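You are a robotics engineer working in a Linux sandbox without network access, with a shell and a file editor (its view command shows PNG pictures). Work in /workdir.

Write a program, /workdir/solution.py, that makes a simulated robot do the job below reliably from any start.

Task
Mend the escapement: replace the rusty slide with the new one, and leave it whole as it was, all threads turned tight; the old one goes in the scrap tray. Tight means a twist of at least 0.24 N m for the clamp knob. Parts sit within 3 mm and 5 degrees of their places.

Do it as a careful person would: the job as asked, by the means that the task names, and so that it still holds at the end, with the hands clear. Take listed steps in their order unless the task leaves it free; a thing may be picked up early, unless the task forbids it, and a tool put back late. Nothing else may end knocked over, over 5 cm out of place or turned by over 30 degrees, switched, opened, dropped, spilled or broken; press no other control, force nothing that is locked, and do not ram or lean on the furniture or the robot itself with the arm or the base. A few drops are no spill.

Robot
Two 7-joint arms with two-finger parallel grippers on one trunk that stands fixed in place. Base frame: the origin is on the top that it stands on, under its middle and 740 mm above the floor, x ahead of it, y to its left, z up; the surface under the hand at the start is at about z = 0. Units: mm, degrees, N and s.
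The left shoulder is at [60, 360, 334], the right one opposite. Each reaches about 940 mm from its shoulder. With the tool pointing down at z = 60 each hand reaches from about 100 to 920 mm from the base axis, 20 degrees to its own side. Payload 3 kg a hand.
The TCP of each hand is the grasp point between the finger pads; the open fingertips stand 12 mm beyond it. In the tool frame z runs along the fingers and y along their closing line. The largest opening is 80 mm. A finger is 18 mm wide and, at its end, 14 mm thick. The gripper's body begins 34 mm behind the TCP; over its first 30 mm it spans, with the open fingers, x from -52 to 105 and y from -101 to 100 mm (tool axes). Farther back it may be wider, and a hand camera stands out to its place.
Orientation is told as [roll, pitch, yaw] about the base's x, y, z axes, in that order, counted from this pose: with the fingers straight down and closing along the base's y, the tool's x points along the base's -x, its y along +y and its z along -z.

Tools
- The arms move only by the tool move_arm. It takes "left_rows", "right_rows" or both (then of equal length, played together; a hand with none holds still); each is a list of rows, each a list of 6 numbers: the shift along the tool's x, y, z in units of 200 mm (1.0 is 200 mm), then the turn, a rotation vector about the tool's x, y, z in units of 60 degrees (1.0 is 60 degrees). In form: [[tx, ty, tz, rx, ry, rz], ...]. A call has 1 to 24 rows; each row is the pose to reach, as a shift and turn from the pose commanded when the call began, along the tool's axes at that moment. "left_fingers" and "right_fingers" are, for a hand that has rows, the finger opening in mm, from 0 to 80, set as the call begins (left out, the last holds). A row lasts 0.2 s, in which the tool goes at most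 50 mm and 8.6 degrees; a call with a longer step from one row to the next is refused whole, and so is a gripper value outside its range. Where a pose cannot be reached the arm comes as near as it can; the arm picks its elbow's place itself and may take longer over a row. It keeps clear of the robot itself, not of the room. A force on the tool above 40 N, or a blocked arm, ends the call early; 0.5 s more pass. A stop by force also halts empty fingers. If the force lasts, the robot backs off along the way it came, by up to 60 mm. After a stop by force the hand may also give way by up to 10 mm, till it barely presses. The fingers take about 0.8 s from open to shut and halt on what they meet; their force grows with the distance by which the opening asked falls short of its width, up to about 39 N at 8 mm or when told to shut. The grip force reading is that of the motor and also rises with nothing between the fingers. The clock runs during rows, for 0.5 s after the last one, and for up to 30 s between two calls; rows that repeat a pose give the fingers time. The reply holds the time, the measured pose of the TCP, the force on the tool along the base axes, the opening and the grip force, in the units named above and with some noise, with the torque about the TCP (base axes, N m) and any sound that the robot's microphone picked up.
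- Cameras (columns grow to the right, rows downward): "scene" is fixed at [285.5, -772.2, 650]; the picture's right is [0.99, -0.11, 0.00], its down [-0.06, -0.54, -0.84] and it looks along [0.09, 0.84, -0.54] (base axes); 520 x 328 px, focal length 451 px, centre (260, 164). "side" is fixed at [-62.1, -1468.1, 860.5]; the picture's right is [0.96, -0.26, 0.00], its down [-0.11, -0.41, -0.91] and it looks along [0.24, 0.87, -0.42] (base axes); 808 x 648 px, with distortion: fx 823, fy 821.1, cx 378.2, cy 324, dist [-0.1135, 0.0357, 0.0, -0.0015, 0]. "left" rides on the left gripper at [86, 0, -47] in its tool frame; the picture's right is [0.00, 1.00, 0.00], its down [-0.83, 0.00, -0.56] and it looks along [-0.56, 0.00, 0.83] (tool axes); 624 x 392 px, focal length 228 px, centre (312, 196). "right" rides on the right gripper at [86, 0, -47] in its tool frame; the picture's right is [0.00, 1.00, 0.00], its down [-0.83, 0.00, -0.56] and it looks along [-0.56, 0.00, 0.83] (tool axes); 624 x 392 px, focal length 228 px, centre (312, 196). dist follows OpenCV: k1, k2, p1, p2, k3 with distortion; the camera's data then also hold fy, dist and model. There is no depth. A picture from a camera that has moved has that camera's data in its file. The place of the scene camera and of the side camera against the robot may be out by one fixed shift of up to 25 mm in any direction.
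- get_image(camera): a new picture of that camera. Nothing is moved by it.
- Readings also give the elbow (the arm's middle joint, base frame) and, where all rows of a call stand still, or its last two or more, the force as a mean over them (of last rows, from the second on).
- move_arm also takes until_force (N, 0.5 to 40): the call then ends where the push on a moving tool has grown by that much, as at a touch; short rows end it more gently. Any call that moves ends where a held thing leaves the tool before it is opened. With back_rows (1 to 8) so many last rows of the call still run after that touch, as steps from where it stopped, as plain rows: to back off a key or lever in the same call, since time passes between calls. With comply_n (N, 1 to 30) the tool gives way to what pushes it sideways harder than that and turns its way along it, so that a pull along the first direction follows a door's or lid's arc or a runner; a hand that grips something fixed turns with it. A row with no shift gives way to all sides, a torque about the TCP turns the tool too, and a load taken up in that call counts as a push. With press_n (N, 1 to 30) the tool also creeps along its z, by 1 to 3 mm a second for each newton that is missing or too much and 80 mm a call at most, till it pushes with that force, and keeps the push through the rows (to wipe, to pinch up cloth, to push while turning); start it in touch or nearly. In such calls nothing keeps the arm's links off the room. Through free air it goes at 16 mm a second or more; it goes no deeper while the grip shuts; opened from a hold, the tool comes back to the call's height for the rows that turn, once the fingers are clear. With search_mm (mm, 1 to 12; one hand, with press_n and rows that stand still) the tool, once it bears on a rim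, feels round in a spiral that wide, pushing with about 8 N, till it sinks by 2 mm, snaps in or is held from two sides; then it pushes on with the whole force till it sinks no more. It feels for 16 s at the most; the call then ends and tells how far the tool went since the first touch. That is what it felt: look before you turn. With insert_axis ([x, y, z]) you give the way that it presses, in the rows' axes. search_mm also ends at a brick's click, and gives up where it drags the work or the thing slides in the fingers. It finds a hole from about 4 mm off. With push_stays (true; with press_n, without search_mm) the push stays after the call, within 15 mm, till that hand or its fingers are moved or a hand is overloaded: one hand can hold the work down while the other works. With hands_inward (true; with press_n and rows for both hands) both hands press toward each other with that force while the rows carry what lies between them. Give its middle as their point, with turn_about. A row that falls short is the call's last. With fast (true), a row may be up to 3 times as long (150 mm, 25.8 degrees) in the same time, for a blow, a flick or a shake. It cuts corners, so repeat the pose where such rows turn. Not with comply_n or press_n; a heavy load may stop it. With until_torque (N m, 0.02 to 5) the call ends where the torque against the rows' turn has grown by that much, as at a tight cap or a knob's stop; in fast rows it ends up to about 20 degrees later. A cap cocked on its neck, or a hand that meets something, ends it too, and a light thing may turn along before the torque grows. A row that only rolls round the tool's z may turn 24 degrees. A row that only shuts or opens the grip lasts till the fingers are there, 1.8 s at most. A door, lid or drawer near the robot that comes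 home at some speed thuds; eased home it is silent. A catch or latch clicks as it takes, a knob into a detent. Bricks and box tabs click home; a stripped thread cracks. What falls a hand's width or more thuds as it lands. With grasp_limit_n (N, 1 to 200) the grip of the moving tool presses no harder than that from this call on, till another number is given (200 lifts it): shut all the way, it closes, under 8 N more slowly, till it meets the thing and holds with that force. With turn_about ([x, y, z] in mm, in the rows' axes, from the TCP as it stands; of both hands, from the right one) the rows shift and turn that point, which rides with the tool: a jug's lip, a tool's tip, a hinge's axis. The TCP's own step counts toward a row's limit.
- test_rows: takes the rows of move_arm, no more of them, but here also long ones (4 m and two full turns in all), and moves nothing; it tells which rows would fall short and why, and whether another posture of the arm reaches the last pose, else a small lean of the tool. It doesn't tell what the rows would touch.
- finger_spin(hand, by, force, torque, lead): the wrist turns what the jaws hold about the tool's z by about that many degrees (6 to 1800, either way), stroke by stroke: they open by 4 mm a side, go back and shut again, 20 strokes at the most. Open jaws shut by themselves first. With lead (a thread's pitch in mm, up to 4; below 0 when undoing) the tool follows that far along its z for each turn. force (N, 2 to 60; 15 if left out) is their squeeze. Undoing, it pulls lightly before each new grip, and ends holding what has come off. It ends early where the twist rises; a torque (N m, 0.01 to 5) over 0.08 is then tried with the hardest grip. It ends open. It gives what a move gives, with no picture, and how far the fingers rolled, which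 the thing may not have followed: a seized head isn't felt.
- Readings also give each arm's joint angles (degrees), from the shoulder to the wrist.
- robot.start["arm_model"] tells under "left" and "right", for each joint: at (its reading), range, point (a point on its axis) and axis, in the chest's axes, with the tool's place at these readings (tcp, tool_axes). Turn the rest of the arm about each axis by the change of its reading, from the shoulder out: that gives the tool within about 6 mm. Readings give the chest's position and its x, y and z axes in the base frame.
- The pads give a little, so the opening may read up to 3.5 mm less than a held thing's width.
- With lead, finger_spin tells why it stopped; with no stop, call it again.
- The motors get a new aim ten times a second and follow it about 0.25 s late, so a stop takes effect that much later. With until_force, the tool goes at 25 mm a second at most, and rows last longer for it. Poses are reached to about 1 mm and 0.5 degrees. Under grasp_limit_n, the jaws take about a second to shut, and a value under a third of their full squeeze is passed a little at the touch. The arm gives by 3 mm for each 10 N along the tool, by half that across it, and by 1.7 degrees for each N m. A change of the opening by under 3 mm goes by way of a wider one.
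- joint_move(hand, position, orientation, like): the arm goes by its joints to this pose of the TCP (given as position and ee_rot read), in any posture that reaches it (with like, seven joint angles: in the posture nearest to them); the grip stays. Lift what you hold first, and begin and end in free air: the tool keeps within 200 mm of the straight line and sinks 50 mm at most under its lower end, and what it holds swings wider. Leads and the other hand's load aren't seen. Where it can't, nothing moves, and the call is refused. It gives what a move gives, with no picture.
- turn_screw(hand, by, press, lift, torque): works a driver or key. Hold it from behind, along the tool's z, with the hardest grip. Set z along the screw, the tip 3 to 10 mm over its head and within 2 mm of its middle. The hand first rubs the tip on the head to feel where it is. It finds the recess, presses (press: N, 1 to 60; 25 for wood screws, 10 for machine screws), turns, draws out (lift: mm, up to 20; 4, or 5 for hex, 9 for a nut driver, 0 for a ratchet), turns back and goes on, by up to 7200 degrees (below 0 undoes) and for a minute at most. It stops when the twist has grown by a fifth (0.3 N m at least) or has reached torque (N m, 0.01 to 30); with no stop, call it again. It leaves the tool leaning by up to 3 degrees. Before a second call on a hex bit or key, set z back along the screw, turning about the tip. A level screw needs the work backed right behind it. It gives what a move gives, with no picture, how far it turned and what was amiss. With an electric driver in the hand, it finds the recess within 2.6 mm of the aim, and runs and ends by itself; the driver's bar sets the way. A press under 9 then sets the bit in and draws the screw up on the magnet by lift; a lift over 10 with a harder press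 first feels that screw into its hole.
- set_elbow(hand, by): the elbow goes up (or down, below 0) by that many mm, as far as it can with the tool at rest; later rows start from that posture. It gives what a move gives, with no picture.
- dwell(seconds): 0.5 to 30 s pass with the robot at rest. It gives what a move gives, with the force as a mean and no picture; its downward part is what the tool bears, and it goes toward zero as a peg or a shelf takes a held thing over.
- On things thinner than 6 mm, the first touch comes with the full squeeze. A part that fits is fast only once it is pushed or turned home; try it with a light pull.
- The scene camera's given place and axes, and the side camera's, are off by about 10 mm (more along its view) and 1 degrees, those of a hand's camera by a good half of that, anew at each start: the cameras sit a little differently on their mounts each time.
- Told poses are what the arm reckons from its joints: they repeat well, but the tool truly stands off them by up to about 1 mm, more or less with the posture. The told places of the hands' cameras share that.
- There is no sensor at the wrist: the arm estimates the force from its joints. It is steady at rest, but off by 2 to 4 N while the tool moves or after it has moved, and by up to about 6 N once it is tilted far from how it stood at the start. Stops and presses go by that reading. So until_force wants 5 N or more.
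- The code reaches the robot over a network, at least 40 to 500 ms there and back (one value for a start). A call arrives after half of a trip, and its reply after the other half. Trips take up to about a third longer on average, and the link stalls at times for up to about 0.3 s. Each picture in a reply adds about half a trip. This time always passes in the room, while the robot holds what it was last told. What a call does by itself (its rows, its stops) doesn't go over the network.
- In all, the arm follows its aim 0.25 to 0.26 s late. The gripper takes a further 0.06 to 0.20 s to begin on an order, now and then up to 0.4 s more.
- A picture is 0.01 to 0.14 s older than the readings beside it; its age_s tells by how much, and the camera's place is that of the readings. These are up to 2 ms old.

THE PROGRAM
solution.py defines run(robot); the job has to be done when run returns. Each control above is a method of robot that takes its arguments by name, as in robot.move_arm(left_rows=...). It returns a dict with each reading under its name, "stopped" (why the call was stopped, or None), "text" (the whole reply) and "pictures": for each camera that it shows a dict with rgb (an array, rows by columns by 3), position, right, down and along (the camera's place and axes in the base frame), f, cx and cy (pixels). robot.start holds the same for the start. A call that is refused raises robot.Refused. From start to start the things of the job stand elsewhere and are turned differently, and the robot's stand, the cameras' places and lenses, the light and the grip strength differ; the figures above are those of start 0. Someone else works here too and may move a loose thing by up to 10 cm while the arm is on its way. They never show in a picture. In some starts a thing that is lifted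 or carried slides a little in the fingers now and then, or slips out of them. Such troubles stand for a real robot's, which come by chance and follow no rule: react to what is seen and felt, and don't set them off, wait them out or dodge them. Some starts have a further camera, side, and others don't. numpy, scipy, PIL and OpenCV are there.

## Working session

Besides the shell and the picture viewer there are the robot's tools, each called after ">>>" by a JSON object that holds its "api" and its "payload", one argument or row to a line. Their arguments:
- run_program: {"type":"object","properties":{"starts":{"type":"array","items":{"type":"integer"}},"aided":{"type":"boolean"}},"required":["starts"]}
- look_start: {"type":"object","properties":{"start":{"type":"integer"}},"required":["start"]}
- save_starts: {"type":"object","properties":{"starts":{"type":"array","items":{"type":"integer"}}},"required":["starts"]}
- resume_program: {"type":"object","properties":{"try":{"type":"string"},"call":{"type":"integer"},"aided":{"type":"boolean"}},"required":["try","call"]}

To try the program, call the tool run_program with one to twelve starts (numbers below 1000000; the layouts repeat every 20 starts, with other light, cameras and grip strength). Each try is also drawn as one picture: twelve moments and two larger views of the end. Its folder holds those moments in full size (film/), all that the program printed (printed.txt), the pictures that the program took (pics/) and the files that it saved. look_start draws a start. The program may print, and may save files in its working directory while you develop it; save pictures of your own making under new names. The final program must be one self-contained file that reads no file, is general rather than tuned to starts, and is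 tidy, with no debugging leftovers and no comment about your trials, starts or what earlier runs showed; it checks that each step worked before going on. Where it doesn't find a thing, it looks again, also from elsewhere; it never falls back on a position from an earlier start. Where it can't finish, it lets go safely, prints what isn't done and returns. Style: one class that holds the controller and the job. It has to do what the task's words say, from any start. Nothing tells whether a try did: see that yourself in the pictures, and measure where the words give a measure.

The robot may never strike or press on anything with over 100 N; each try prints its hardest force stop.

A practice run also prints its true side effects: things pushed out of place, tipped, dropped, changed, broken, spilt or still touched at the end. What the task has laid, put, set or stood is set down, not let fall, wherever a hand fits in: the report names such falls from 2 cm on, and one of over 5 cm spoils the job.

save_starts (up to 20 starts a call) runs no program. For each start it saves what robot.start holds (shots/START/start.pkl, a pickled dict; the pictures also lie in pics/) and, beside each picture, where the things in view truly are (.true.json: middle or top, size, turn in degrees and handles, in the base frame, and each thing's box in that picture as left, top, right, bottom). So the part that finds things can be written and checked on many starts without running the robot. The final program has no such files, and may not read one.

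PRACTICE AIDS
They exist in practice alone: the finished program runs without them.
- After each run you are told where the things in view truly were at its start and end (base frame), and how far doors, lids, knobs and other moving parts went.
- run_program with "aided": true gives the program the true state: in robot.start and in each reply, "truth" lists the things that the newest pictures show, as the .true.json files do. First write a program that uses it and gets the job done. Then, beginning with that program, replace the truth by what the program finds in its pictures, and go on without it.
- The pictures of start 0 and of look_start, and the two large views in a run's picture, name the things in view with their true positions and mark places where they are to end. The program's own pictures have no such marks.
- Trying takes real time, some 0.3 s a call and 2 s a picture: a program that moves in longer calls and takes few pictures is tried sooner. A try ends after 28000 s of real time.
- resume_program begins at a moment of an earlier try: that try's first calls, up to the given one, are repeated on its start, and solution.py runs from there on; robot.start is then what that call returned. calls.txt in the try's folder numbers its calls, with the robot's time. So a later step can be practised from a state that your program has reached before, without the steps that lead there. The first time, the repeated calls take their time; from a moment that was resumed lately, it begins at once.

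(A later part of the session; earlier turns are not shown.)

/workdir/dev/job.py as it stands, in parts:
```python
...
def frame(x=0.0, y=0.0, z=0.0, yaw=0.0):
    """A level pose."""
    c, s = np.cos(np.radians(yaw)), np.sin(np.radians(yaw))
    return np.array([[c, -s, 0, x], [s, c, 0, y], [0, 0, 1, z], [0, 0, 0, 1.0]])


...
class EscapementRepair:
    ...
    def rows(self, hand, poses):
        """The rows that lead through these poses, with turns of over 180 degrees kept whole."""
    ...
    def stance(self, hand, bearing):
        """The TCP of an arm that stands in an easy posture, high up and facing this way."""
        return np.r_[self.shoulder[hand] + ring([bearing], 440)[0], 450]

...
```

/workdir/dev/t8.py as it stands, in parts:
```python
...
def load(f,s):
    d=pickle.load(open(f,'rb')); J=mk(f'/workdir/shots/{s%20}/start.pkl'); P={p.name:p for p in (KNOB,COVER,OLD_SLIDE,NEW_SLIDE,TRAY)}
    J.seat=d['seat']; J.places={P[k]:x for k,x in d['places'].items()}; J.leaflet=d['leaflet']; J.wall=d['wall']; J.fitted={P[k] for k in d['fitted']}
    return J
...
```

```bash
cd /workdir; W=260 dev/L 037 112 286 333
```

```text
 289 #162 L 0 {'hand': 'left','position': [151.1883562993696,-70.44707418615263,450.0],'orientation': [0,0,-78.038975075809],'like': [78.038975075809,0,0,120,0,70,0.0]} [152,-70.7,450.3] [0.2,0,-78.1] F [-0.3,-1.1,-0.3] Tz 0.07 op 49.9 0.0 j [76,-22,2,124,0,78
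 289 #163 test left left hand would fall short: row 8,9,10,11 (row 8: the arm would meet the other arm; short by 15.0 mm and 5.0 degrees; no clear posture reaches the last pose from here; it does with the tool turned by [-28,11,0.0] degrees about the base axes
 289 #164 test left left hand would fall short: row 7,8,9 (row 7: the arm would meet the other arm; short by 13.0 mm and 3.0 degrees; no clear posture reaches the last pose from here; it does with the tool turned by [-15,1,0.0] degrees about the base axes)
 289 #165 test left left hand would fall short: row 4,5,6,7 (row 4: the arm would meet the other arm; short by 52.0 mm and 8.0 degrees; no clear posture reaches the last pose from here; it does with the tool turned by [-13,5,5.0] degrees about the base axes)
 289 #166 test left left hand would fall short: row 4,5,6,7,8 (row 4: the arm would meet the other arm; short by 22.0 mm and 4.0 degrees; another posture of the arm reaches the last pose)
 289 #167 test left left hand would fall short: row 4,5,6,7 (row 4: the arm would meet the other arm; short by 39.0 mm and 6.0 degrees; no clear posture reaches the last pose from here; it does with the tool turned by [-28,11,0.0] degrees about the base axes)
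 289 #168 test left left hand would fall short: row 4,5,6,7 (row 4: the arm would meet the other arm; short by 40.0 mm and 5.0 degrees; no clear posture reaches the last pose from here; it does with the tool turned by [-14,6,0.0] degrees about the base axes)
 289 #169 test left left hand would fall short: row 6,7 (row 6: the arm would meet the other arm; short by 57.0 mm and 5.0 degrees; another posture of the arm reaches the last pose)
 289 #170 test left left hand would fall short: row 4,5,6,7 (row 4: the arm would meet the other arm; short by 42.0 mm and 6.0 degrees; another posture of the arm reaches the last pose)
 289 #171 test left left hand would fall short: row 4,5,6,7 (row 4: the arm would meet the other arm; short by 57.0 mm and 10.0 degrees; another posture of the arm reaches the last pose)
 289 #172 test left every row is in reach
 289 < best_in_reach {merit=-8.32 hand=left goal=<208.1 -250.0 16.6|0.0 -20.0 157.5 v> hold=<15.4 0.0 -23.2|0.0 20.0 0.0> width=24 opening=38.00}
 289 < choose_grip {merit=-8.32 hand=left goal=<208.1 -250.0 16.6|0.0 -20.0 157.5 v> hold=<15.4 0.0 -23.2|0.0 20.0 0.0> width=24 opening=38.00}
 289 > travel left <208.1 -250.0 101.6|0.0 -20.0 157.5 v> {'fingers': 38.0}
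 298 #173 L 23 {f: 38.0} [206.7,-249.5,100.9] [0.1,-20.3,157.7] F [0.1,-0.7,-1.4] Tz 0.04 op 37.9 0.0 j [40,46,38,98,-13,58,-122] 
 298 > look_again left new slide 
 303 #175 L 17 {'until_force': 10} [208.3,-248.3,44.5] [0.1,-20.2,157.2] F [0,-0.8,-0.2] Tz -0.06 op 37.9 0.0 j [42,52,36,96,-16,54,-122] 
 303 > look_again left new slide 
 304 #177 L 2 [207.5,-247.1,42.5] [0.1,-20.2,157.2] F [0.1,-1.4,-0.3] Tz -0.09 op 37.9 0.0 j [42,52,36,97,-16,54,-122] 
 307 #178 L 9 {'until_force': 10} [208.4,-247.4,16.4] [0,-20,157.7] F [-0.5,-0.6,-1.4] Tz -0.08 op 37.9 0.0 j [43,54,34,96,-17,52,-122] 
 308 #179 L 1 {gl: 200,f: 0.0} [208.5,-247.4,16.5] [0,-20,157.7] F [0.2,-0.5,-1.1] Tz -0.1 op 24.0 40.5 j [43,54,34,96,-17,52,-122] 
 308 > draw_clear 
 309 #180 L 4 {'until_force': 20} [208.5,-246.9,31.1] [0,-19.9,157.7] F [-0.3,-1.5,-3.8] Tz -0.11 op 24.0 40.5 j [42,53,35,97,-17,52,-122] 
 309 > set_aside 
 309 > carry_over 254 
 309 > best_in_reach 254 
 309 #181 test left every row is in reach
 309 < best_in_reach {merit=-14.10 hand=left goal=<217.6 -179.9 16.6|-0.0 -20.0 -0.3 v>}
 309 > travel left <217.6 -179.9 61.6|-0.0 -20.0 -0.3 v> 
 316 #182 L 24 [215.8,-194.5,59.9] [0,-20,-43.5] F [1.8,0.1,-1.4] Tz 0.04 op 24.0 40.9 j [111,36,-30,129,33,5,12] 
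 319 #183 L 9 [217.1,-179.4,61.7] [-0.3,-20.1,-0.3] F [-1.5,0.2,-0.1] Tz 0.11 op 24.0 40.7 j [122,39,-42,127,14,22,74] 
 319 < carry_over <240.0 -180.0 0.0|0.0 0.0 -0.3>
 319 > put_down <240.0 -180.0 0.0|0.0 0.0 -0.3> 
 319 < hold True <11.4 0.1 -21.5|0.1 23.8 -0.1>
 321 #185 L 2 [220.3,-179.8,37.1] [0,-23.5,-0.3] F [-0.6,-1.2,-1.1] Tz 0.12 op 24.0 41.0 j [120,42,-40,126,6,19,83] 
 323 #186 L 7 {'until_force': 7} [221,-180.4,17.6] [-0.1,-23.9,-0.2] F [-0.8,0.7,2.3] Tz 0.02 op 24.0 41.1 j [117,44,-37,124,4,17,85] 
 323 > write_off 
 325 #187 L 1 {gl: 200,f: 38.0} [220.9,-180.5,16.8] [-0.1,-23.9,-0.2] F [-0.1,0,2.7] Tz 0.02 op 37.9 0.1 j [117,45,-37,124,4,17,85] 
 326 #188 L 6 [220.8,-180.2,88.4] [-0.2,-23.9,-0.2] F [-1,-0.8,1.9] Tz 0.21 op 37.9 0.0 j [123,35,-44,128,0,23,85] 
 326 !! raised in put_down RuntimeError('the left hand did not arrive (out of reach)')
 326 > recover 
 327 #189 L 5 [220.8,-180.3,88.3] [-0.1,-23.9,-0.2] F [-1.2,-0.7,2.1] Tz 0.2 op 37.9 0.1 j [123,35,-44,128,0,23,85] 
 327 !! raised in recover RuntimeError('the left hand did not arrive (out of reach)')
 327 > locate new slide 
 327 > overview left 420 -120 
 327 > travel left <420.0 -210.0 380.0|0.0 20.0 0.0 v> {'fingers': 80}
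 329 #190 L 15 {f: 80.0} [220.8,-180.3,88.2] [-0.1,-23.9,-0.2] F [-1.2,-0.5,1.9] Tz 0.2 op 79.7 0.0 j [123,35,-44,128,0,23,85] 
 329 !! raised in travel RuntimeError('the left hand did not arrive (out of reach)')
 329 > recover 
 330 #191 L 5 [220.8,-180.3,88.2] [-0.1,-23.9,-0.2] F [-1.1,-0.5,1.9] Tz 0.2 op 79.7 0.1 j [123,35,-44,128,0,23,85] 
 330 !! raised in recover RuntimeError('the left hand did not arrive (out of reach)')
 330 > locate new slide 
 330 > overview left 420 -120 
 330 > travel left <420.0 -210.0 380.0|0.0 20.0 0.0 v> {'fingers': 80}
 330 #192 L 15 {f: 80.0} [220.8,-180.3,88.2] [-0.1,-23.9,-0.2] F [-1.1,-0.4,2.0] Tz 0.2 op 79.7 0.0 j [123,35,-44,128,0,23,85] 
 330 !! raised in travel RuntimeError('the left hand did not arrive (out of reach)')
 330 > recover 
 331 #193 L 5 [220.8,-180.3,88.2] [-0.1,-23.9,-0.2] F [-1.3,-0.3,2.2] Tz 0.2 op 79.7 0.1 j [123,35,-44,128,0,23,85] 
 331 !! raised in recover RuntimeError('the left hand did not arrive (out of reach)')
 331 > locate new slide 
 331 > overview left 420 -120 
 331 > travel left <420.0 -210.0 380.0|0.0 20.0 0.0 v> {'fingers': 80}
 332 #194 L 15 {f: 80.0} [220.8,-180.3,88.2] [-0.1,-23.9,-0.2] F [-1,-0.2,2.2] Tz 0.19 op 79.7 0.0 j [123,35,-44,128,0,23,85] 
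 332 !! raised in travel RuntimeError('the left hand did not arrive (out of reach)')
 332 > recover 
 333 #195 L 5 [220.8,-180.3,88.2] [-0.1,-23.9,-0.2] F [-1.3,-0.3,2.3] Tz 0.2 op 79.7 0.0 j [123,35,-44,128,0,23,85] 
 333 !! raised in recover RuntimeError('the left hand did not arrive (out of reach)')
 333 > locate new slide 
 333 > overview left 420 -120 
 333 > travel left <420.0 -210.0 380.0|0.0 20.0 0.0 v> {'fingers': 80}
```

```bash
cd /workdir; cat dev/R.py; cat dev/go.py; ls runs/037_start112 | head -80 | tr '\n' ' '; sed -n 186,200p runs/037_start112/calls.txt | cut -c1-160; python3 -c "
import pickle
d=pickle.load(open('shots/0/start.pkl','rb')); print(d['arm_model']['left']['range'], d['arm_model']['right']['range'])"
```

```text
# R.py run_start view_no exp.py : solution.py that resumes with the state saved at that view (resume at call view_no-1)
import sys,pickle,base64,re
run,n,exp=sys.argv[1],int(sys.argv[2]),sys.argv[3]
d=pickle.load(open(f'/workdir/runs/{run}/v{n:03d}.pkl','rb')); d.pop('png')
s=int(run.split('start')[1].split('_')[0]); st=pickle.load(open(f'/workdir/shots/{s%20}/start.pkl','rb'))
d['start']={'arm_model':st['arm_model']}; d['n']=int(sys.argv[4]) if len(sys.argv)>4 else n-1
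open('/workdir/solution.py','w').write(open('/workdir/dev/job.py').read()+open('/workdir/dev/wrap.py').read()+f"\nimport base64\n_STATE=_pk.loads(base64.b64decode({base64.b64encode(pickle.dumps(d))!r}))\n"+open(exp).read())
def _experiment(J, px):
    J.run()
calls.txt film film.png log.txt pics printed.txt solution.py v004.pkl v006.pkl v008.pkl v011.pkl v013.pkl v016.pkl v018.pkl v023.pkl v025.pkl v028.pkl v030.pkl v032.pkl v035.pkl v041.pkl v047.pkl v053.pkl v059.pkl v065.pkl v071.pkl v077.pkl v083.pkl v091.pkl v099.pkl v107.pkl v115.pkl v123.pkl v128.pkl v135.pkl v140.pkl v145.pkl v153.pkl v154.pkl v159.pkl v174.pkl v176.pkl v184.pkl 186 323.0 s move_arm
187 324.6 s move_arm
188 326.3 s move_arm
189 327.2 s move_arm
190 328.6 s move_arm
191 329.5 s move_arm
192 330.4 s move_arm
193 331.3 s move_arm
194 332.2 s move_arm
195 333.1 s move_arm
196 334.0 s move_arm
197 334.9 s move_arm
198 335.8 s move_arm
199 336.7 s move_arm
200 337.6 s move_arm
[[-164.0, 164.0], [-99.0, 99.0], [-164.0, 164.0], [6.0, 174.0], [-164.0, 164.0], [-33.0, 179.0], [-209.0, 119.0]] [[-164.0, 164.0], [-99.0, 99.0], [-164.0, 164.0], [6.0, 174.0], [-164.0, 164.0], [-33.0, 179.0], [-209.0, 119.0]]
```

```bash
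cd /workdir; cat > dev/e11.py <<'EOF'
def _experiment(J, px):
    J.held = None
    h = 'left'
    for name, d in (('up', (0,0,30)), ('down', (0,0,-20)), ('+x', (30,0,0)), ('+y', (0,30,0)), ('-y', (0,-30,0)), ('+x up', (30,0,30)), ('+y up', (0,30,30))):
        r = px._r.test_rows(left_rows=J.rows(h, [frame(*d) @ J.aim[h]]))
        print(name, r['text'][:230])
    r = px._r.move_arm(left_rows=J.rows(h, [frame(0,0,30) @ J.aim[h]])); print(r['text'][:900])
    for by in (-40, 80):
        try:
            r = px._r.set_elbow(hand=h, by=by); print(by, r['left_joint angles'], r['left_elbow'], r['stopped'], r['text'][:200])
        except Exception as e: print(by, e)
    try:
        r = px._r.joint_move(hand=h, position=J.stance(h, -60).tolist(), orientation=[0,0,-60.0], like=[60.,0,0,120,0,70,0]); print(r['left_position'], r['left_joint angles'], r['stopped'])
    except Exception as e: print('jm', e)
EOF
cd dev && python3 R.py 037_start112 184 e11.py; ls -d /workdir/runs/* | tail -3
```

```text
/workdir/runs/037_start118
/workdir/runs/037_start119
/workdir/runs/037_start130
```

>>> {"api": "resume_program", "payload": {
  "try": "037_start112",
  "call": 189,
  "aided": true
}}

```text
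start 112: the program ran to its end; ended at 335 s after 11 calls; force stops 0; side effects: none; picture: runs/038_start112/film.png
truly, at the start (base frame, mm): new slide middle [188.0, -239.0, 10.0], turned 158.0 degrees; cover plate middle [240.0, 30.0, 68.0], turned -90.0 degrees; clamp knob middle [240.0, 30.0, 87.0], turned -90.0 degrees; scrap tray top [210.0, 310.0, 4.0], turned -90.0 degrees; leaflet middle [483.0, 292.0, 133.0], turned -81.0 degrees; scrap tray middle [210.0, 310.0, 15.0], turned -90.0 degrees
truly, at the end (base frame, mm): new slide middle [240.0, -181.0, 10.0], turned 0.0 degrees; cover plate middle [451.0, -29.0, 5.0], turned -90.0 degrees; clamp knob middle [327.0, -150.0, 15.0], turned 119.0 degrees; rusty slide middle [210.0, 310.0, 14.0], turned -30.0 degrees; scrap tray top [210.0, 310.0, 4.0], turned -90.0 degrees
up left hand would fall short: row 1 (row 1: the arm would meet the other arm; short by 30.0 mm and 0.0 degrees; no clear posture reaches the last pose from here; it does with the tool turned by [-14.0, 0.0, -6.0] degrees about the b
down every row is in reach
+x every row is in reach
+y every row is in reach
-y left hand would fall short: row 1 (row 1: the arm would meet the other arm; short by 30.0 mm and 0.0 degrees; no clear posture reaches the last pose from here; it does with the tool turned by [-14.0, 0.0, -6.0] degrees about the b
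+x up every row is in reach
+y up every row is in reach
t: 329.4
left_position: [220.8, -180.4, 88.3]
left_ee_rot: [-0.1, -23.9, -0.2]
left_force: [-1.3, -0.5, 1.9]
left_ft_torque: [0.06, -0.12, 0.2]
left_opening: 37.9
left_gripper_force: 0.0
left_joint angles: [123.0, 35.1, -44.3, 127.6, -0.3, 23.2, 85.0]
left_elbow: [-17.1, 136.0, 558.0]
left hand out of reach, approached as far as the arm can: row 1 (row 1: the arm would meet the other arm; short by 30.0 mm and 0.0 degrees)
right_position: [467.7, -525.1, 449.7]
right_ee_rot: [-0.1, 0.1, -21.9]
right_force: [-1.4, 0.6, 0.7]
right_ft_torque: [0.0, -0.05, -0.08]
right_opening: 38.6
right_gripper_force: 0.1
right_joint angles: [-22.5, -21.8, 0.4, 124.1, 0.1, 77.8, -0.2]
right_elbow: [22.9, -344.1, 658.1]
left joints allow a turn about the tool's z of: [330.0, -30.0]
chest position: [0.2, -0.1, 333.9]
chest axes: [[1.0, 0.0, 0.0], [0.0, 1.0, 0.0], [0.0, 0.0, 1.0]]
-40 [127.0, 37.6, -47.5, 127.5, 7.4, 23.4, 79.6] [-34.2, 134.1, 550.0] None t: 330.5
left_position: [220.9, -180.3, 88.3]
left_ee_rot: [-0.1, -23.9, -0.2]
left_force: [-1.2, -0.1, 2.3]
left_ft_torque: [0.06, -0.14, 0.24]
left_opening: 37.9
left_gripper_force: 0.1
left_joint a
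80 [108.5, 29.3, -31.5, 126.8, -21.3, 24.9, 99.8] [32.0, 141.1, 575.1] None t: 332.0
left_position: [221.0, -180.4, 87.9]
left_ee_rot: [-0.1, -24.0, -0.2]
left_force: [-1.2, 0.9, 2.8]
left_ft_torque: [-0.01, -0.15, 0.22]
left_opening: 37.9
left_gripper_force: 0.1
left_joint a
[280.7, -21.3, 450.1] [58.4, -21.9, 1.3, 124.2, 0.5, 77.4, -0.4] None
t 0 calls 183
```

```bash
cd /workdir; W=170 dev/S 037 114; echo; W=170 dev/S 037 119; echo; W=170 dev/S 037 110; echo;  W=170 dev/S 037 115
```

```text
 60 > unscrew_knob 
 186 < carry_over <390.0 -240.0 0.0|0.0 0.0 -89.2>
 186 < hold True <1.4 -0.2 -19.8|-0.0 -1.6 -1.2>
 193 > lift_off cover plate 
 220 < carry_over <390.0 -360.0 0.0|0.0 0.0 89.6>
 220 < hold True <-0.2 0.2 -5.9|-0.2 1.3 179.7>
 226 > lift_off rusty slide 
 248 < carry_over <214.9 157.2 4.0|0.0 0.0 149.4>
 248 < hold True <0.8 0.2 -21.4|-0.0 -0.1 179.7>
 268 < choose_grip {merit=1.45 hand=left goal=<228.4 -322.9 16.6|0.0 -20.0 -178.5 v> hold=<-3.4 0.0 -16.4|0.0 20.0 0.0> width=24
 292 < carry_over <540.0 -270.0 0.0|0.0 0.0 0.8>
 292 < hold True <-3.8 -0.3 -15.9|-0.4 19.7 0.4>
 305 < choose_grip {merit=47.61 hand=right goal=<540.4 -270.4 17.0|0.0 0.0 -178.7 v> hold=<0.0 -0.0 -17.0|0.0 0.0 -180.0> width=24
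 323 > insert 42 
 329 < hold True <-2.0 0.1 -15.6|0.2 0.1 179.4>
 340 < choose_grip {merit=49.49 hand=right goal=<390.4 -357.9 13.5|0.0 0.0 89.3 v> hold=<0.0 0.0 -13.5|0.0 0.0 180.0> width=42
 354 > insert 63 
 358 < hold True <-0.6 0.2 -11.8|0.0 1.1 -179.8>
 374 < choose_grip {merit=48.66 hand=left goal=<389.6 -238.5 19.0|0.0 0.0 -89.2 v> hold=<0.0 0.0 -19.0|0.0 0.0 0.0> width=36
 380 !! raised in look_again ('the clamp knob has moved')
 381 < choose_grip {merit=44.55 hand=left goal=<392.7 -182.9 19.0|0.0 0.0 31.0 v> hold=<0.0 0.0 -19.0|0.0 0.0 120.0> width=36
 387 !! raised in look_again ('the clamp knob has moved')
 389 < choose_grip {merit=32.87 hand=left goal=<395.1 -158.9 19.0|0.0 0.0 51.2 v> hold=<0.0 0.0 -19.0|0.0 0.0 120.0> width=36
 402 > insert 80.00 
 409 < hold True <2.7 -0.2 -19.7|-1.8 0.3 99.5>
 416 > finish 

 60 > unscrew_knob 
 200 !! raised in draw_clear ('the clamp knob is caught')
 222 < LOCATED clamp knob seat TRUE [[290,-20,95.0],92,0]
 222 > unscrew_knob 
 247 < carry_over <450.0 -30.0 0.0|0.0 0.0 -179.6>
 247 < hold True <-1.9 0.4 -19.3|-0.3 0.0 -30.8>
 254 > lift_off cover plate 
 284 < carry_over <360.0 -210.0 0.0|0.0 0.0 90.3>
 284 < hold True <0.1 -0.2 -6.9|0.1 0.5 -179.9>
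 291 > lift_off rusty slide 
 308 < carry_over <259.8 260.9 4.0|0.0 0.0 30.3>
 308 < hold True <0.4 -0.4 -21.6|0.2 0.3 -179.9>
 327 < choose_grip {merit=44.67 hand=left goal=<137.4 -98.4 17.0|0.0 0.0 21.9 v> hold=<0.0 0.0 -17.0|0.0 0.0 0.0> width=24
 345 > insert 42 
 350 < hold True <1.6 0.2 -16.9|-0.6 -0.7 0.0>
 360 < choose_grip {merit=46.38 hand=left goal=<359.0 -208.9 13.5|0.0 0.0 -89.7 v> hold=<0.0 0.0 -13.5|0.0 0.0 -0.0> width=42
 376 > insert 63 
 379 < hold True <-0.7 0.3 -12.5|-0.5 -0.2 0.4>
 389 < choose_grip {merit=49.82 hand=left goal=<448.4 -29.6 19.0|0.0 0.0 -161.0 v> hold=<0.0 0.0 -19.0|0.0 0.0 -60.0> width=36
 406 > insert 80.00 
 410 < hold True <2.9 -0.0 -19.6|2.7 -1.6 -59.2>
 418 > finish 

 67 > unscrew_knob 
 212 < carry_over <390.0 -60.0 0.0|0.0 0.0 180.0>
 212 < hold True <1.7 -0.1 -19.4|-0.5 -1.5 -0.7>
 221 > lift_off cover plate 
 251 < carry_over <360.0 -180.0 0.0|0.0 0.0 90.2>
 251 < hold True <-0.4 0.4 -7.0|-0.0 0.4 179.7>
 258 > lift_off rusty slide 
 276 < carry_over <208.6 308.4 4.0|0.0 0.0 150.0>
 276 < hold True <0.2 0.4 -21.5|0.3 0.3 -179.9>
 278 !! raised in put_down ('the right hand did not arrive (out of reach)')
 289 < carry_over <480.0 -60.0 0.0|0.0 0.0 -179.8>
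 289 < hold True <0.1 0.3 -21.5|0.6 0.3 180.0>
 297 < choose_grip {merit=52.65 hand=right goal=<480.7 -59.3 17.0|0.0 0.0 -179.8 v> hold=<-0.0 0.0 -17.0|0.0 0.0 -180.0> width=24
 321 < carry_over <208.2 300.2 4.0|0.0 0.0 -179.0>
 321 < hold True <-0.8 0.2 -17.2|0.3 -0.3 179.9>
 341 < choose_grip {merit=32.73 hand=left goal=<196.2 -138.5 17.0|0.0 0.0 122.6 v> hold=<0.0 -0.0 -17.0|0.0 0.0 -0.0> width=24
 361 > insert 42 
 368 < hold True <2.0 0.1 -16.7|-0.1 -0.5 -0.5>
 388 < choose_grip {merit=44.63 hand=right goal=<360.8 -178.1 13.5|0.0 0.0 90.1 v> hold=<0.0 0.0 -13.5|0.0 0.0 180.0> width=42
 405 > insert 63 
 408 < hold True <-0.9 0.3 -12.8|0.2 -0.2 179.9>
 428 < choose_grip {merit=44.86 hand=left goal=<390.5 -60.4 19.0|0.0 0.0 179.4 v> hold=<0.0 0.0 -19.0|0.0 0.0 -0.0> width=36
 447 > insert 80.00 
 452 < hold True <0.1 0.1 -19.0|-0.3 -0.5 1.7>
 460 > finish 

 63 > unscrew_knob 
 199 < carry_over <420.0 -210.0 0.0|0.0 0.0 0.3>
 199 < hold True <0.7 0.3 -19.2|-0.0 -1.2 1.1>
 207 > lift_off cover plate 
 235 < carry_over <390.0 -330.0 0.0|0.0 0.0 89.7>
 235 < hold True <0.2 0.1 -12.1|0.2 0.8 -180.0>
 242 > lift_off rusty slide 
 253 !! raised in draw_clear ('the rusty slide is not between the fingers')
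 276 < LOCATED rusty slide seat TRUE [[290,-70,52.0],-90,0]
 276 > lift_off rusty slide 
 295 < carry_over <261.6 209.2 4.0|0.0 0.0 29.8>
 295 < hold True <1.0 -0.0 -21.6|0.0 -0.1 180.0>
 314 < choose_grip {merit=35.56 hand=left goal=<180.3 -166.2 17.0|0.0 0.0 154.1 v> hold=<-0.0 0.0 -17.0|0.0 0.0 -0.0> width=24
 332 > insert 42 
 337 < hold True <0.5 0.3 -17.0|-0.1 -0.7 0.1>
 355 < choose_grip {merit=44.63 hand=right goal=<390.2 -328.5 13.5|0.0 0.0 89.6 v> hold=<0.0 0.0 -13.5|0.0 0.0 180.0> width=42
 373 > insert 63 
 377 < hold True <0.2 0.0 -12.6|0.0 0.4 180.0>
 397 < choose_grip {merit=47.88 hand=left goal=<419.4 -209.9 19.0|0.0 0.0 0.7 v> hold=<0.0 0.0 -19.0|0.0 0.0 0.0> width=36
 413 > insert 80.00 
 418 < hold True <0.7 0.4 -20.6|-0.0 -2.4 -0.1>
 425 > finish 
```

```bash
cd /workdir; W=230 dev/L 037 114 372 700 | grep -v '> grip_knob\|> best_in\|< best_in\|> travel'| sed 's/ j \[[^]]*\]//' | cut -c1-200 | head -90; grep -n 'STOP' runs/037_start114/log.txt | cut -c1-30,100-300 | head -20
```

```text
 374 #229 R 0 {'hand': 'right','position': [467.9608960093865,-524.8269011030013,450.0],'orientation': [0,0,-22.0],'like': [-22,0,0,120,0,70,0.0]} [467.8,-524.3,450.5] [0,-0.3,-21.8] F [0.4,0.4,0.1] T
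 374 #230 test left every row is in reach
 374 < choose_grip {merit=48.66 hand=left goal=<389.6 -238.5 19.0|0.0 0.0 -89.2 v> hold=<0.0 0.0 -19.0|0.0 0.0 0.0> width=36 opening=50.00}
 380 #231 L 24 {f: 50.0} [388.6,-239.4,105.2] [-0.3,0,-89.2] F [1.1,1.4,1.2] Tz 0.07 op 49.7 0.1 
 380 > look_again left clamp knob 
 380 > spot clamp knob [view232] 
 380 < spot <392.7 -182.9 0.0|0.0 0.0 151.0>
 380 !! raised in look_again RuntimeError('the clamp knob has moved')
 380 > recover 
 381 #233 L 5 [388.9,-239.3,150.5] [-0.3,0,-89.2] F [2.1,1.5,-0.2] Tz 0.05 op 49.7 0.0 
 381 > fit_in clamp knob 
 381 > pick_up clamp knob 
 381 > choose_grip clamp knob 
 381 #234 test left every row is in reach
 381 < choose_grip {merit=44.55 hand=left goal=<392.7 -182.9 19.0|0.0 0.0 31.0 v> hold=<0.0 0.0 -19.0|0.0 0.0 120.0> width=36 opening=50.00}
 387 #235 L 23 {f: 50.0} [391.8,-183.4,104.6] [-0.2,0,31.2] F [1,0,1.3] Tz 0.01 op 49.7 0.0 
 387 > look_again left clamp knob 
 387 !! raised in look_again RuntimeError('the clamp knob has moved')
 387 > recover 
 389 #237 L 5 [392.3,-183.2,150.3] [-0.2,0,31.1] F [1.1,0.1,-1.0] Tz -0.11 op 49.7 0.1 
 389 > fit_in clamp knob 
 389 > pick_up clamp knob 
 389 > choose_grip clamp knob 
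 389 #238 test left every row is in reach
 389 < choose_grip {merit=32.87 hand=left goal=<395.1 -158.9 19.0|0.0 0.0 51.2 v> hold=<0.0 0.0 -19.0|0.0 0.0 120.0> width=36 opening=60.00}
 392 #239 L 9 {f: 60.0} [395.5,-159,104.0] [0.2,0,51.2] F [0.1,1.7,0.2] Tz -0.02 op 59.8 0.0 
 392 > look_again left clamp knob 
 396 #241 L 18 {'until_force': 10} [395,-160.3,47.1] [0.2,0,50.2] F [2.4,2,0.3] Tz 0.14 op 59.8 0.1 
 396 > look_again left clamp knob 
 397 #243 L 2 [395.2,-159.2,45.2] [0.1,0,51.2] F [0.7,1.1,-0.3] Tz 0.22 op 59.8 0.1 
 400 #244 L 9 {'until_force': 10} [394.9,-159.9,18.9] [0.2,0,51.2] F [0.6,2.1,0.3] Tz 0.02 op 59.8 0.1 
 401 #245 L 1 {gl: 200,f: 0.0} [394.9,-159.9,19.0] [0.2,0,51.2] F [0.5,1.8,0.2] Tz 0.0 op 34.6 35.4 
 401 > draw_clear 
 402 #246 L 4 {'until_force': 20} [394.8,-159.6,34.4] [0.2,0,51.2] F [1.6,1,-0.5] Tz -0.06 op 34.6 35.2 
 402 > insert 80.00 
 408 #247 L 24 [239.6,-120.2,125.1] [0.1,0,-89.0] F [1.2,0.6,-0.7] Tz 0.05 op 34.6 34.5 
 409 #248 L 1 [239.7,-120.1,125.1] [0.1,0,-89.0] F [1.1,0.6,-1.0] Tz 0.06 op 34.6 34.6 
 409 < hold True <2.7 -0.2 -19.7|-1.8 0.3 99.5>
 410 #250 L 3 [240,-117.4,115.2] [0.1,1.8,-89.3] F [0.9,1.1,0.0] Tz 0.03 op 34.6 34.8 
 411 #251 L 2 [240.2,-117.6,109.9] [0.1,1.8,-89.3] F [2.6,0.8,0.3] Tz -0.05 op 34.6 34.8 
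 414 #252 L 9 {'until_force': 8.0} [240.3,-118.9,99.1] [0,1.5,-89.4] F [0.3,-2.4,-0.1] Tz -0.12 op 34.6 35.2 STOP r 9 (left hand): force
 415 #253 L 1 {gl: 200,f: 50.0} [240.3,-117.7,98.8] [0,1.5,-89.4] F [1,2.1,-0.2] Tz -0.12 op 49.7 0.1 
 416 #254 L 4 [240,-117.4,129.8] [0,1.5,-89.4] F [1.9,2.6,-1.1] Tz 0.03 op 49.7 0.1 
 416 > finish 
 416 > tighten_knob 
 416 > come_to_knob 
 418 #255 L 6 {f: 50.0} [240.5,-119.2,122.1] [-0.2,0.6,-88.9] F [1.4,2,0.2] Tz 0.15 op 49.7 0.1 
 418 < see_knob [79.90,-20.23]
 420 #257 L 8 {'until_force': 10} [240.6,-119.3,98.5] [-0.3,0.1,-88.9] F [2.5,0.4,0.7] Tz -0.03 op 49.7 0.1 
 422 #258 L 3 [240.9,-119,98.4] [-0.1,0.3,-28.8] F [-0.5,1.5,-0.2] Tz -0.01 op 49.7 0.0 
 422 < see_knob [79.97,-20.33]
 423 #260 L 3 [240.5,-119.3,99.4] [0,0.3,-49.4] F [0.4,2.4,-0.3] Tz -0.02 op 49.7 0.0 
 425 #261 L 1 {gl: 20,f: 0.0} [240.1,-119.6,99.3] [0,0.3,-49.5] F [0.8,2.3,0.1] Tz -0.02 op 35.3 19.5 
 425 < grip_knob [79.97,39.67]
 428 #262 L 8 {'until_torque': 0.2} [240.1,-119.8,98.6] [-0.1,0,130.3] F [-0.4,2,2.5] Tz 0.03 op 35.3 19.7 
 429 #263 L 1 {gl: 200,f: 50.0} [240.1,-119.7,97.3] [-0.1,0,130.6] F [0.7,2.8,-0.5] Tz 0.02 op 50.4 0.1 
 431 #264 L 8 [240.9,-119.7,97.4] [-0.4,0,-48.9] F [1.5,1.8,-0.1] Tz 0.09 op 50.4 0.1 
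 431 < see_knob [79.26,39.00]
 432 #266 L 2 [240.5,-119.8,98.1] [0,0.3,-49.9] F [2,1.3,-0.1] Tz 0.11 op 50.4 0.1 
 434 #267 L 1 {gl: 20,f: 0.0} [240.5,-119.9,98.0] [-0.2,0.1,-50.0] F [0.5,0.3,0.4] Tz 0.09 op 35.3 20.8 
 434 < grip_knob [79.26,39.00]
 436 #268 L 8 {'until_torque': 0.2} [239.8,-119.5,97.5] [-0.1,0,129.7] F [0.9,3.3,3.1] Tz -0.03 op 35.3 21.3 
 437 #269 L 1 {gl: 200,f: 50.0} [239.9,-119.5,96.2] [-0.1,0,129.6] F [2.1,3.1,-1.5] Tz -0.06 op 50.4 0.1 
 440 #270 L 8 [240,-119.9,96.5] [-0.2,-0.3,-49.8] F [2,0.2,-0.5] Tz 0.01 op 50.4 0.0 
 440 < see_knob [78.55,38.22]
 441 #272 L 2 [240,-119.9,97.7] [-0.2,-0.3,-50.8] F [1.8,2.7,-1.1] Tz 0.02 op 50.4 0.1 
 443 #273 L 1 {gl: 20,f: 0.0} [240.1,-119.8,97.6] [-0.2,-0.3,-50.8] F [1.9,2.9,-0.6] Tz 0.02 op 35.3 20.9 
 443 < grip_knob [78.55,38.22]
 446 #274 L 8 {'until_torque': 0.2} [240,-119.7,96.7] [-0.2,-0.1,128.9] F [1.5,2.5,-0.3] Tz -0.07 op 35.3 20.8 
 447 #275 L 1 {gl: 200,f: 50.0} [240,-119.7,96.7] [-0.2,-0.1,128.9] F [0.6,1.9,-1.0] Tz -0.04 op 50.4 0.1 
 449 #276 L 8 [240.5,-119.8,96.7] [0,-0.2,-50.4] F [0.3,1.9,-0.5] Tz -0.03 op 50.4 0.0 
 449 < see_knob [78.05,-22.05]
 451 #278 L 2 [240.6,-119.8,96.8] [0,-0.1,-51.4] F [0.6,2.1,0.2] Tz -0.03 op 50.4 0.1 
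 452 #279 L 1 {gl: 20,f: 0.0} [240.4,-119.9,96.8] [0,-0.1,-51.5] F [1.5,1.5,0.9] Tz -0.02 op 35.3 20.3 
 452 < grip_knob [78.05,37.95]
 456 #280 L 8 {'until_torque': 0.2} [240,-119.5,96.2] [0,-0.2,135.7] F [0.6,2.5,-0.3] Tz 0.16 op 35.3 20.4 STOP r 8 (left hand): the torque grew by the amount asked; 
 456 #281 L 1 {gl: 200,f: 50.0} [239.9,-119.5,96.2] [0,-0.2,135.6] F [0.2,2.4,-0.2] Tz 0.13 op 50.4 0.0 
 459 #282 L 8 [240.3,-119.7,96.3] [0,-0.1,-50.8] F [0.7,0.1,-0.9] Tz -0.02 op 50.4 0.1 
 459 < see_knob [77.24,-13.82]
 460 #284 L 2 [240,-119.6,95.9] [0.1,0,-43.1] F [0.8,2.6,-0.5] Tz -0.02 op 50.4 0.1 
 461 #285 L 1 {gl: 200,f: 0.0} [240.1,-119.6,95.9] [0.1,0,-43.1] F [1.5,2.7,-0.6] Tz -0.03 op 35.0 35.2 
 461 < grip_knob [77.24,46.18]
 467 #286 L 24 {'until_torque': 0.5} [240.3,-119.5,95.7] [0,0.1,-112.9] F [0.6,2.4,-0.1] Tz 0.12 op 35.0 34.9 
 468 #287 L 1 {gl: 200,f: 50.0} [240.1,-119.4,95.9] [0,0.1,-112.9] F [0.2,2.4,-0.2] Tz 0.11 op 50.0 0.1 
 469 #288 L 4 [240.2,-119.8,96.6] [-0.2,0,-42.8] F [0.9,1.5,-1.0] Tz 0.1 op 50.0 0.0 
 469 < see_knob [77.38,35.35]
 470 #290 L 2 [240.5,-119.7,96.3] [-0.2,0,-54.0] F [1.2,1.3,-0.8] Tz 0.19 op 50.0 0.1 
 472 #291 L 1 {gl: 20,f: 0.0} [240.2,-119.9,96.3] [-0.1,0,-54.0] F [0.1,2,0.1] Tz 0.19 op 35.3 19.8 
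 472 < grip_knob [77.38,35.35]
 474 #292 L 8 {'until_torque': 0.2} [240,-119.3,95.5] [-0.1,-0.1,126.1] F [-0.1,2.5,0.5] Tz 0.04 op 35.3 19.5 
303:  190   #127 L 11 {'until_Tz 0.1 op 35.0 34.9 j [51, 51, 12, 90, -16, 42, -19] STOP stopped in row 11 (left hand): the force on the tool changed by as much as was asked; the commanded pose now l 
382:  252   #160 R 12 {'until_ Tz 0.13 op 23.8 34.9 j [88, 32, -12, 126, 16, 22, -88] STOP stopped in row 10 (right hand): the force on the tool changed by as much as was asked; the commanded pose now  
448:  305      #191 L 0 {'hand], 'orientation': [0.0, 0.0, 8.0], 'like': [-8.0, 0.0, 0.0, 120.0, 0.0, 70.0, 0.0]} [655.3, -60.4, 402.3] [-0.3, -10.5, 7.2] F [-3.0, 1.2, 0.0] Tz 0.12 op 37.8 0.0 j [56, 30, -27, 71, 7, 73, 39] STOP s
487:  340      #210 L 0 {'hand], 'orientation': [0.0, 0.0, 8.0], 'like': [-8.0, 0.0, 0.0, 120.0, 0.0, 70.0, 0.0]} [654.8, -42.8, 405.1] [-0.1, -9.8, 6.5] F [-1.4, 3.8, 1.8] Tz -0.02 op 37.8 0.0 j [55, 28, -27, 74, 6, 73, 37] STOP s
519:  364   #224 R 16 {'until_.7] Tz 0.1 op 41.6 35.5 j [13, -1, 42, 172, 2, 9, -37] STOP stopped in row 13 (right hand): the force on the tool changed by as much as was asked; the commanded pose now  
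593:  414   #252 L 9 {'until_f1] Tz -0.12 op 34.6 35.2 j [72, 18, -3, 134, 1, 29, -20] STOP stopped in row 9 (left hand): the force on the tool changed by as much as was asked; the commanded pose now li 
658:  456   #280 L 8 {'until_t.3] Tz 0.16 op 35.3 20.4 j [47, 20, 21, 134, -15, 28, -145] STOP stopped in row 8 (left hand): the torque grew by the amount asked; the commanded pose is now the measured one 
775:  535   #334 L 8 {'until_t.4] Tz -0.14 op 35.3 20.7 j [52, 20, 16, 135, -12, 27, -111] STOP stopped in row 7 (left hand): the torque grew by the amount asked; the commanded pose is now the measured one 
788:  544   #340 L 24 {'until_0.3] Tz -0.37 op 35.0 35.1 j [72, 19, -3, 135, 2, 26, -7] STOP stopped in row 5 (left hand): the torque grew by the amount asked; the commanded pose is now the measured one 
801:  550   #346 L 24 {'until_1.4] Tz -0.46 op 35.0 34.9 j [82, 19, -12, 135, 8, 26, 48] STOP stopped in row 2 (left hand): the torque grew by the amount asked; the commanded pose is now the measured one 
814:  555   #352 L 24 {'until_.0] Tz -0.25 op 35.0 34.6 j [81, 19, -11, 135, 8, 26, 47] STOP stopped in row 2 (left hand): the torque grew by the amount asked; the commanded pose is now the measured one 
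```

```bash
cd /workdir; sed -n '436,450p;484,490p' runs/037_start114/log.txt | sed 's/  */ /g' | cut -c1-420; W=230 dev/L 037 114 525 700 | grep -v '> grip_knob\|> best_in\|< best_in\|> travel'| sed 's/ j \[[^]]*\]//' | cut -c1-150 | head -50; grep -i 'force\|side' runs/037_start114/printed.txt | head
```

```text
 296 > write_off 
 297 #187 L 1 {'grasp_limit_n': 200.0, 'left_fingers': 38.0} [538.6, -270.3, 17.0] [0.0, -19.9, 0.8] F [0.2, 1.9, -0.4] Tz 0.11 op 37.8 0.0 j [74, 70, -29, 65, 14, 40, 56] 
 299 #188 L 7 [538.2, -269.7, 100.5] [0.0, -19.8, 0.8] F [-0.5, 2.2, -1.9] Tz -0.04 op 37.8 0.0 j [76, 60, -30, 71, 12, 44, 54] 
 299 > look_again left new slide 
 299 truth [('new s', [540.0, -270.0, 10.0], 1.0, 0), ('cover', [390.0, -359.0, 5.0], -90.0, 0), ('clamp', [390.0, -238.0, 15.0], 30.0, 0), ('rusty', [209.0, 161.0, 14.0], -30.0, 0)]
 299 fit new slide [view189] <540.6 -270.5 0.0|0.0 0.0 1.1> -> [<540.4 -270.4 0.0|0.0 0.0 1.3>,0.97] 0.0s
 299 > fit_in new slide 
 299 > pick_up new slide 
 299 > choose_grip new slide 
 299 > best_in_reach 96 
 299 > swing left 8.00 
 303 #190 L 16 [538.5, -269.7, 369.8] [0.1, -19.8, 0.8] F [0.9, 1.0, 0.1] Tz 0.14 op 37.8 0.0 j [75, 46, -34, 54, 8, 72, 51] 
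 305 #191 L 0 {'hand': 'left', 'position': [495.71795024629097, 421.23616442242877, 450.0], 'orientation': [0.0, 0.0, 8.0], 'like': [-8.0, 0.0, 0.0, 120.0, 0.0, 70.0, 0.0]} [655.3, -60.4, 402.3] [-0.3, -10.5, 7.2] F [-3.0, 1.2, 0.0] Tz 0.12 op 37.8 0.0 j [56, 30, -27, 71, 7, 73, 39] STOP stopped (left hand): the force on the tool passed its limit at 40 N (the readings are from after the stop); th 
 305 #192 test right every row is in reach
 305 < best_in_reach {merit=47.61 hand=right goal=<540.4 -270.4 17.0|0.0 0.0 -178.7 v> hold=<0.0 -0.0 -17.0|0.0 0.0 -180.0> width=24 opening=38.00}
 338 > choose_grip cover plate 
 338 > best_in_reach 32 
 338 > swing left 8.00 
 340 #210 L 0 {'hand': 'left', 'position': [495.71795024629097, 421.23616442242877, 450.0], 'orientation': [0.0, 0.0, 8.0], 'like': [-8.0, 0.0, 0.0, 120.0, 0.0, 70.0, 0.0]} [654.8, -42.8, 405.1] [-0.1, -9.8, 6.5] F [-1.4, 3.8, 1.8] Tz -0.02 op 37.8 0.0 j [55, 28, -27, 74, 6, 73, 37] STOP stopped (left hand): the force on the tool passed its limit at 40 N (the readings are from after the stop); th 
 340 #211 test right every row is in reach
 340 < best_in_reach {merit=49.49 hand=right goal=<390.4 -357.9 13.5|0.0 0.0 89.3 v> hold=<0.0 0.0 -13.5|0.0 0.0 180.0> width=42 opening=56.00}
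 340 < choose_grip {merit=49.49 hand=right goal=<390.4 -357.9 13.5|0.0 0.0 89.3 v> hold=<0.0 0.0 -13.5|0.0 0.0 180.0> width=42 opening=56.00}
 527 #328 L 8 {'until_torque': 0.2} [239.9,-119.5,92.2] [-0.1,-0.1,125.7] F [0.8,0.6,-1.2] Tz -0.18 op 35.3 19.8 
 528 #329 L 1 {gl: 200,f: 50.0} [239.9,-119.5,92.2] [-0.1,-0.1,125.7] F [1.5,0,-1.0] Tz -0.16 op 50.4 0.0 
 530 #330 L 8 [240.1,-119.9,92.6] [-0.2,-0.1,-53.7] F [0.4,1.1,-0.4] Tz -0.05 op 50.4 0.0 
 530 < see_knob [73.21,-24.96]
 532 #332 L 2 [240.4,-119.7,92.7] [-0.1,-0.2,-54.2] F [0.8,1,-0.1] Tz -0.06 op 50.4 0.0 
 533 #333 L 1 {gl: 20,f: 0.0} [240.2,-119.9,92.6] [-0.1,-0.2,-54.2] F [0.9,1.6,0.1] Tz -0.04 op 35.3 20.5 
 533 < grip_knob [73.21,35.04]
 535 #334 L 8 {'until_torque': 0.2} [239.5,-119.7,92.2] [-0.1,0,170.9] F [0.1,1.9,-0.4] Tz -0.14 op 35.3 20.7 STOP r 7 (left hand): the torque grew by
 537 #335 L 1 {gl: 200,f: 50.0} [239.5,-119.7,92.1] [-0.2,-0.1,170.9] F [0.2,0.1,-0.5] Tz 0.0 op 50.4 0.1 
 538 #336 L 6 [239.8,-120,91.8] [-0.1,-0.1,-53.5] F [1.4,1,0.3] Tz -0.04 op 50.4 0.0 
 538 < see_knob [72.62,23.71]
 540 #338 L 2 [240.1,-119.9,91.9] [0,-0.1,-65.5] F [1.2,1.3,0.1] Tz -0.04 op 50.4 0.1 
 541 #339 L 1 {gl: 200,f: 0.0} [240.2,-119.9,91.8] [0,-0.1,-65.5] F [1.8,1.4,0.6] Tz -0.04 op 35.0 34.7 
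 541 < grip_knob [72.62,23.71]
 544 #340 L 24 {'until_torque': 0.5} [240.1,-119.9,91.7] [0,-0.1,-75.2] F [1,1.7,-0.3] Tz -0.37 op 35.0 35.1 STOP r 5 (left hand): the torque grew by 
 544 #341 L 1 {gl: 200,f: 50.0} [240.3,-120,91.6] [0,-0.1,-74.7] F [0.6,0.6,-1.5] Tz -0.01 op 50.0 0.0 
 546 #342 L 4 [240.6,-119.7,91.5] [-0.1,-0.1,-4.6] F [0.9,1.1,-0.2] Tz 0.18 op 50.0 0.1 
 546 < see_knob [72.75,-45.15]
 547 #344 L 2 [240.4,-119.8,91.4] [-0.1,-0.1,-13.8] F [1.1,2.4,-0.4] Tz 0.09 op 50.0 0.0 
 549 #345 L 1 {gl: 200,f: 0.0} [240.3,-119.8,91.4] [-0.1,-0.1,-13.8] F [1.1,-1.4,-1.3] Tz -0.09 op 35.0 34.4 
 549 < grip_knob [72.75,74.85]
 550 #346 L 24 {'until_torque': 0.5} [240.3,-119.8,91.4] [0,-0.1,-15.5] F [2.5,1.2,-1.4] Tz -0.46 op 35.0 34.9 STOP r 2 (left hand): the torque grew b
 551 #347 L 1 {gl: 200,f: 50.0} [240.3,-119.8,91.3] [0,-0.1,-14.9] F [-0.9,1.4,-0.5] Tz 0.0 op 50.0 0.0 
 552 #348 L 1 [240.5,-119.7,91.3] [0,-0.1,-13.5] F [0.7,1.8,-0.4] Tz 0.0 op 50.0 0.2 
 552 < see_knob [72.68,-46.83]
 553 #350 L 2 [240.3,-119.8,91.2] [0,-0.1,-15.4] F [1.4,0.9,-1.2] Tz 0.03 op 50.0 0.1 
 554 #351 L 1 {gl: 200,f: 0.0} [240.3,-119.8,91.2] [0,-0.1,-15.3] F [-0.1,1.2,1.3] Tz 0.1 op 35.0 34.7 
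 554 < grip_knob [72.68,73.17]
 555 #352 L 24 {'until_torque': 0.5} [240.3,-119.8,91.2] [0,-0.1,-16.7] F [3.4,3.2,0.0] Tz -0.25 op 35.0 34.6 STOP r 2 (left hand): the torque grew by
 556 #353 L 1 {gl: 200,f: 50.0} [240.3,-119.8,91.2] [0,-0.1,-16.1] F [0.6,0.8,-0.8] Tz 0.07 op 50.0 0.1 
 558 #354 L 4 [240.9,-119.6,129.8] [0,-0.1,-16.1] F [1.4,0.6,-1.0] Tz -0.06 op 50.0 0.1 
 558 > check_seated left cover plate 
 558 > check_seated left clamp knob 
 558 > withdraw 
 561 #357 L 11 [240.6,-120.2,300.0] [0,-0.1,-16.1] F [1.3,0.8,-0.9] Tz 0.06 op 50.0 0.0 
```

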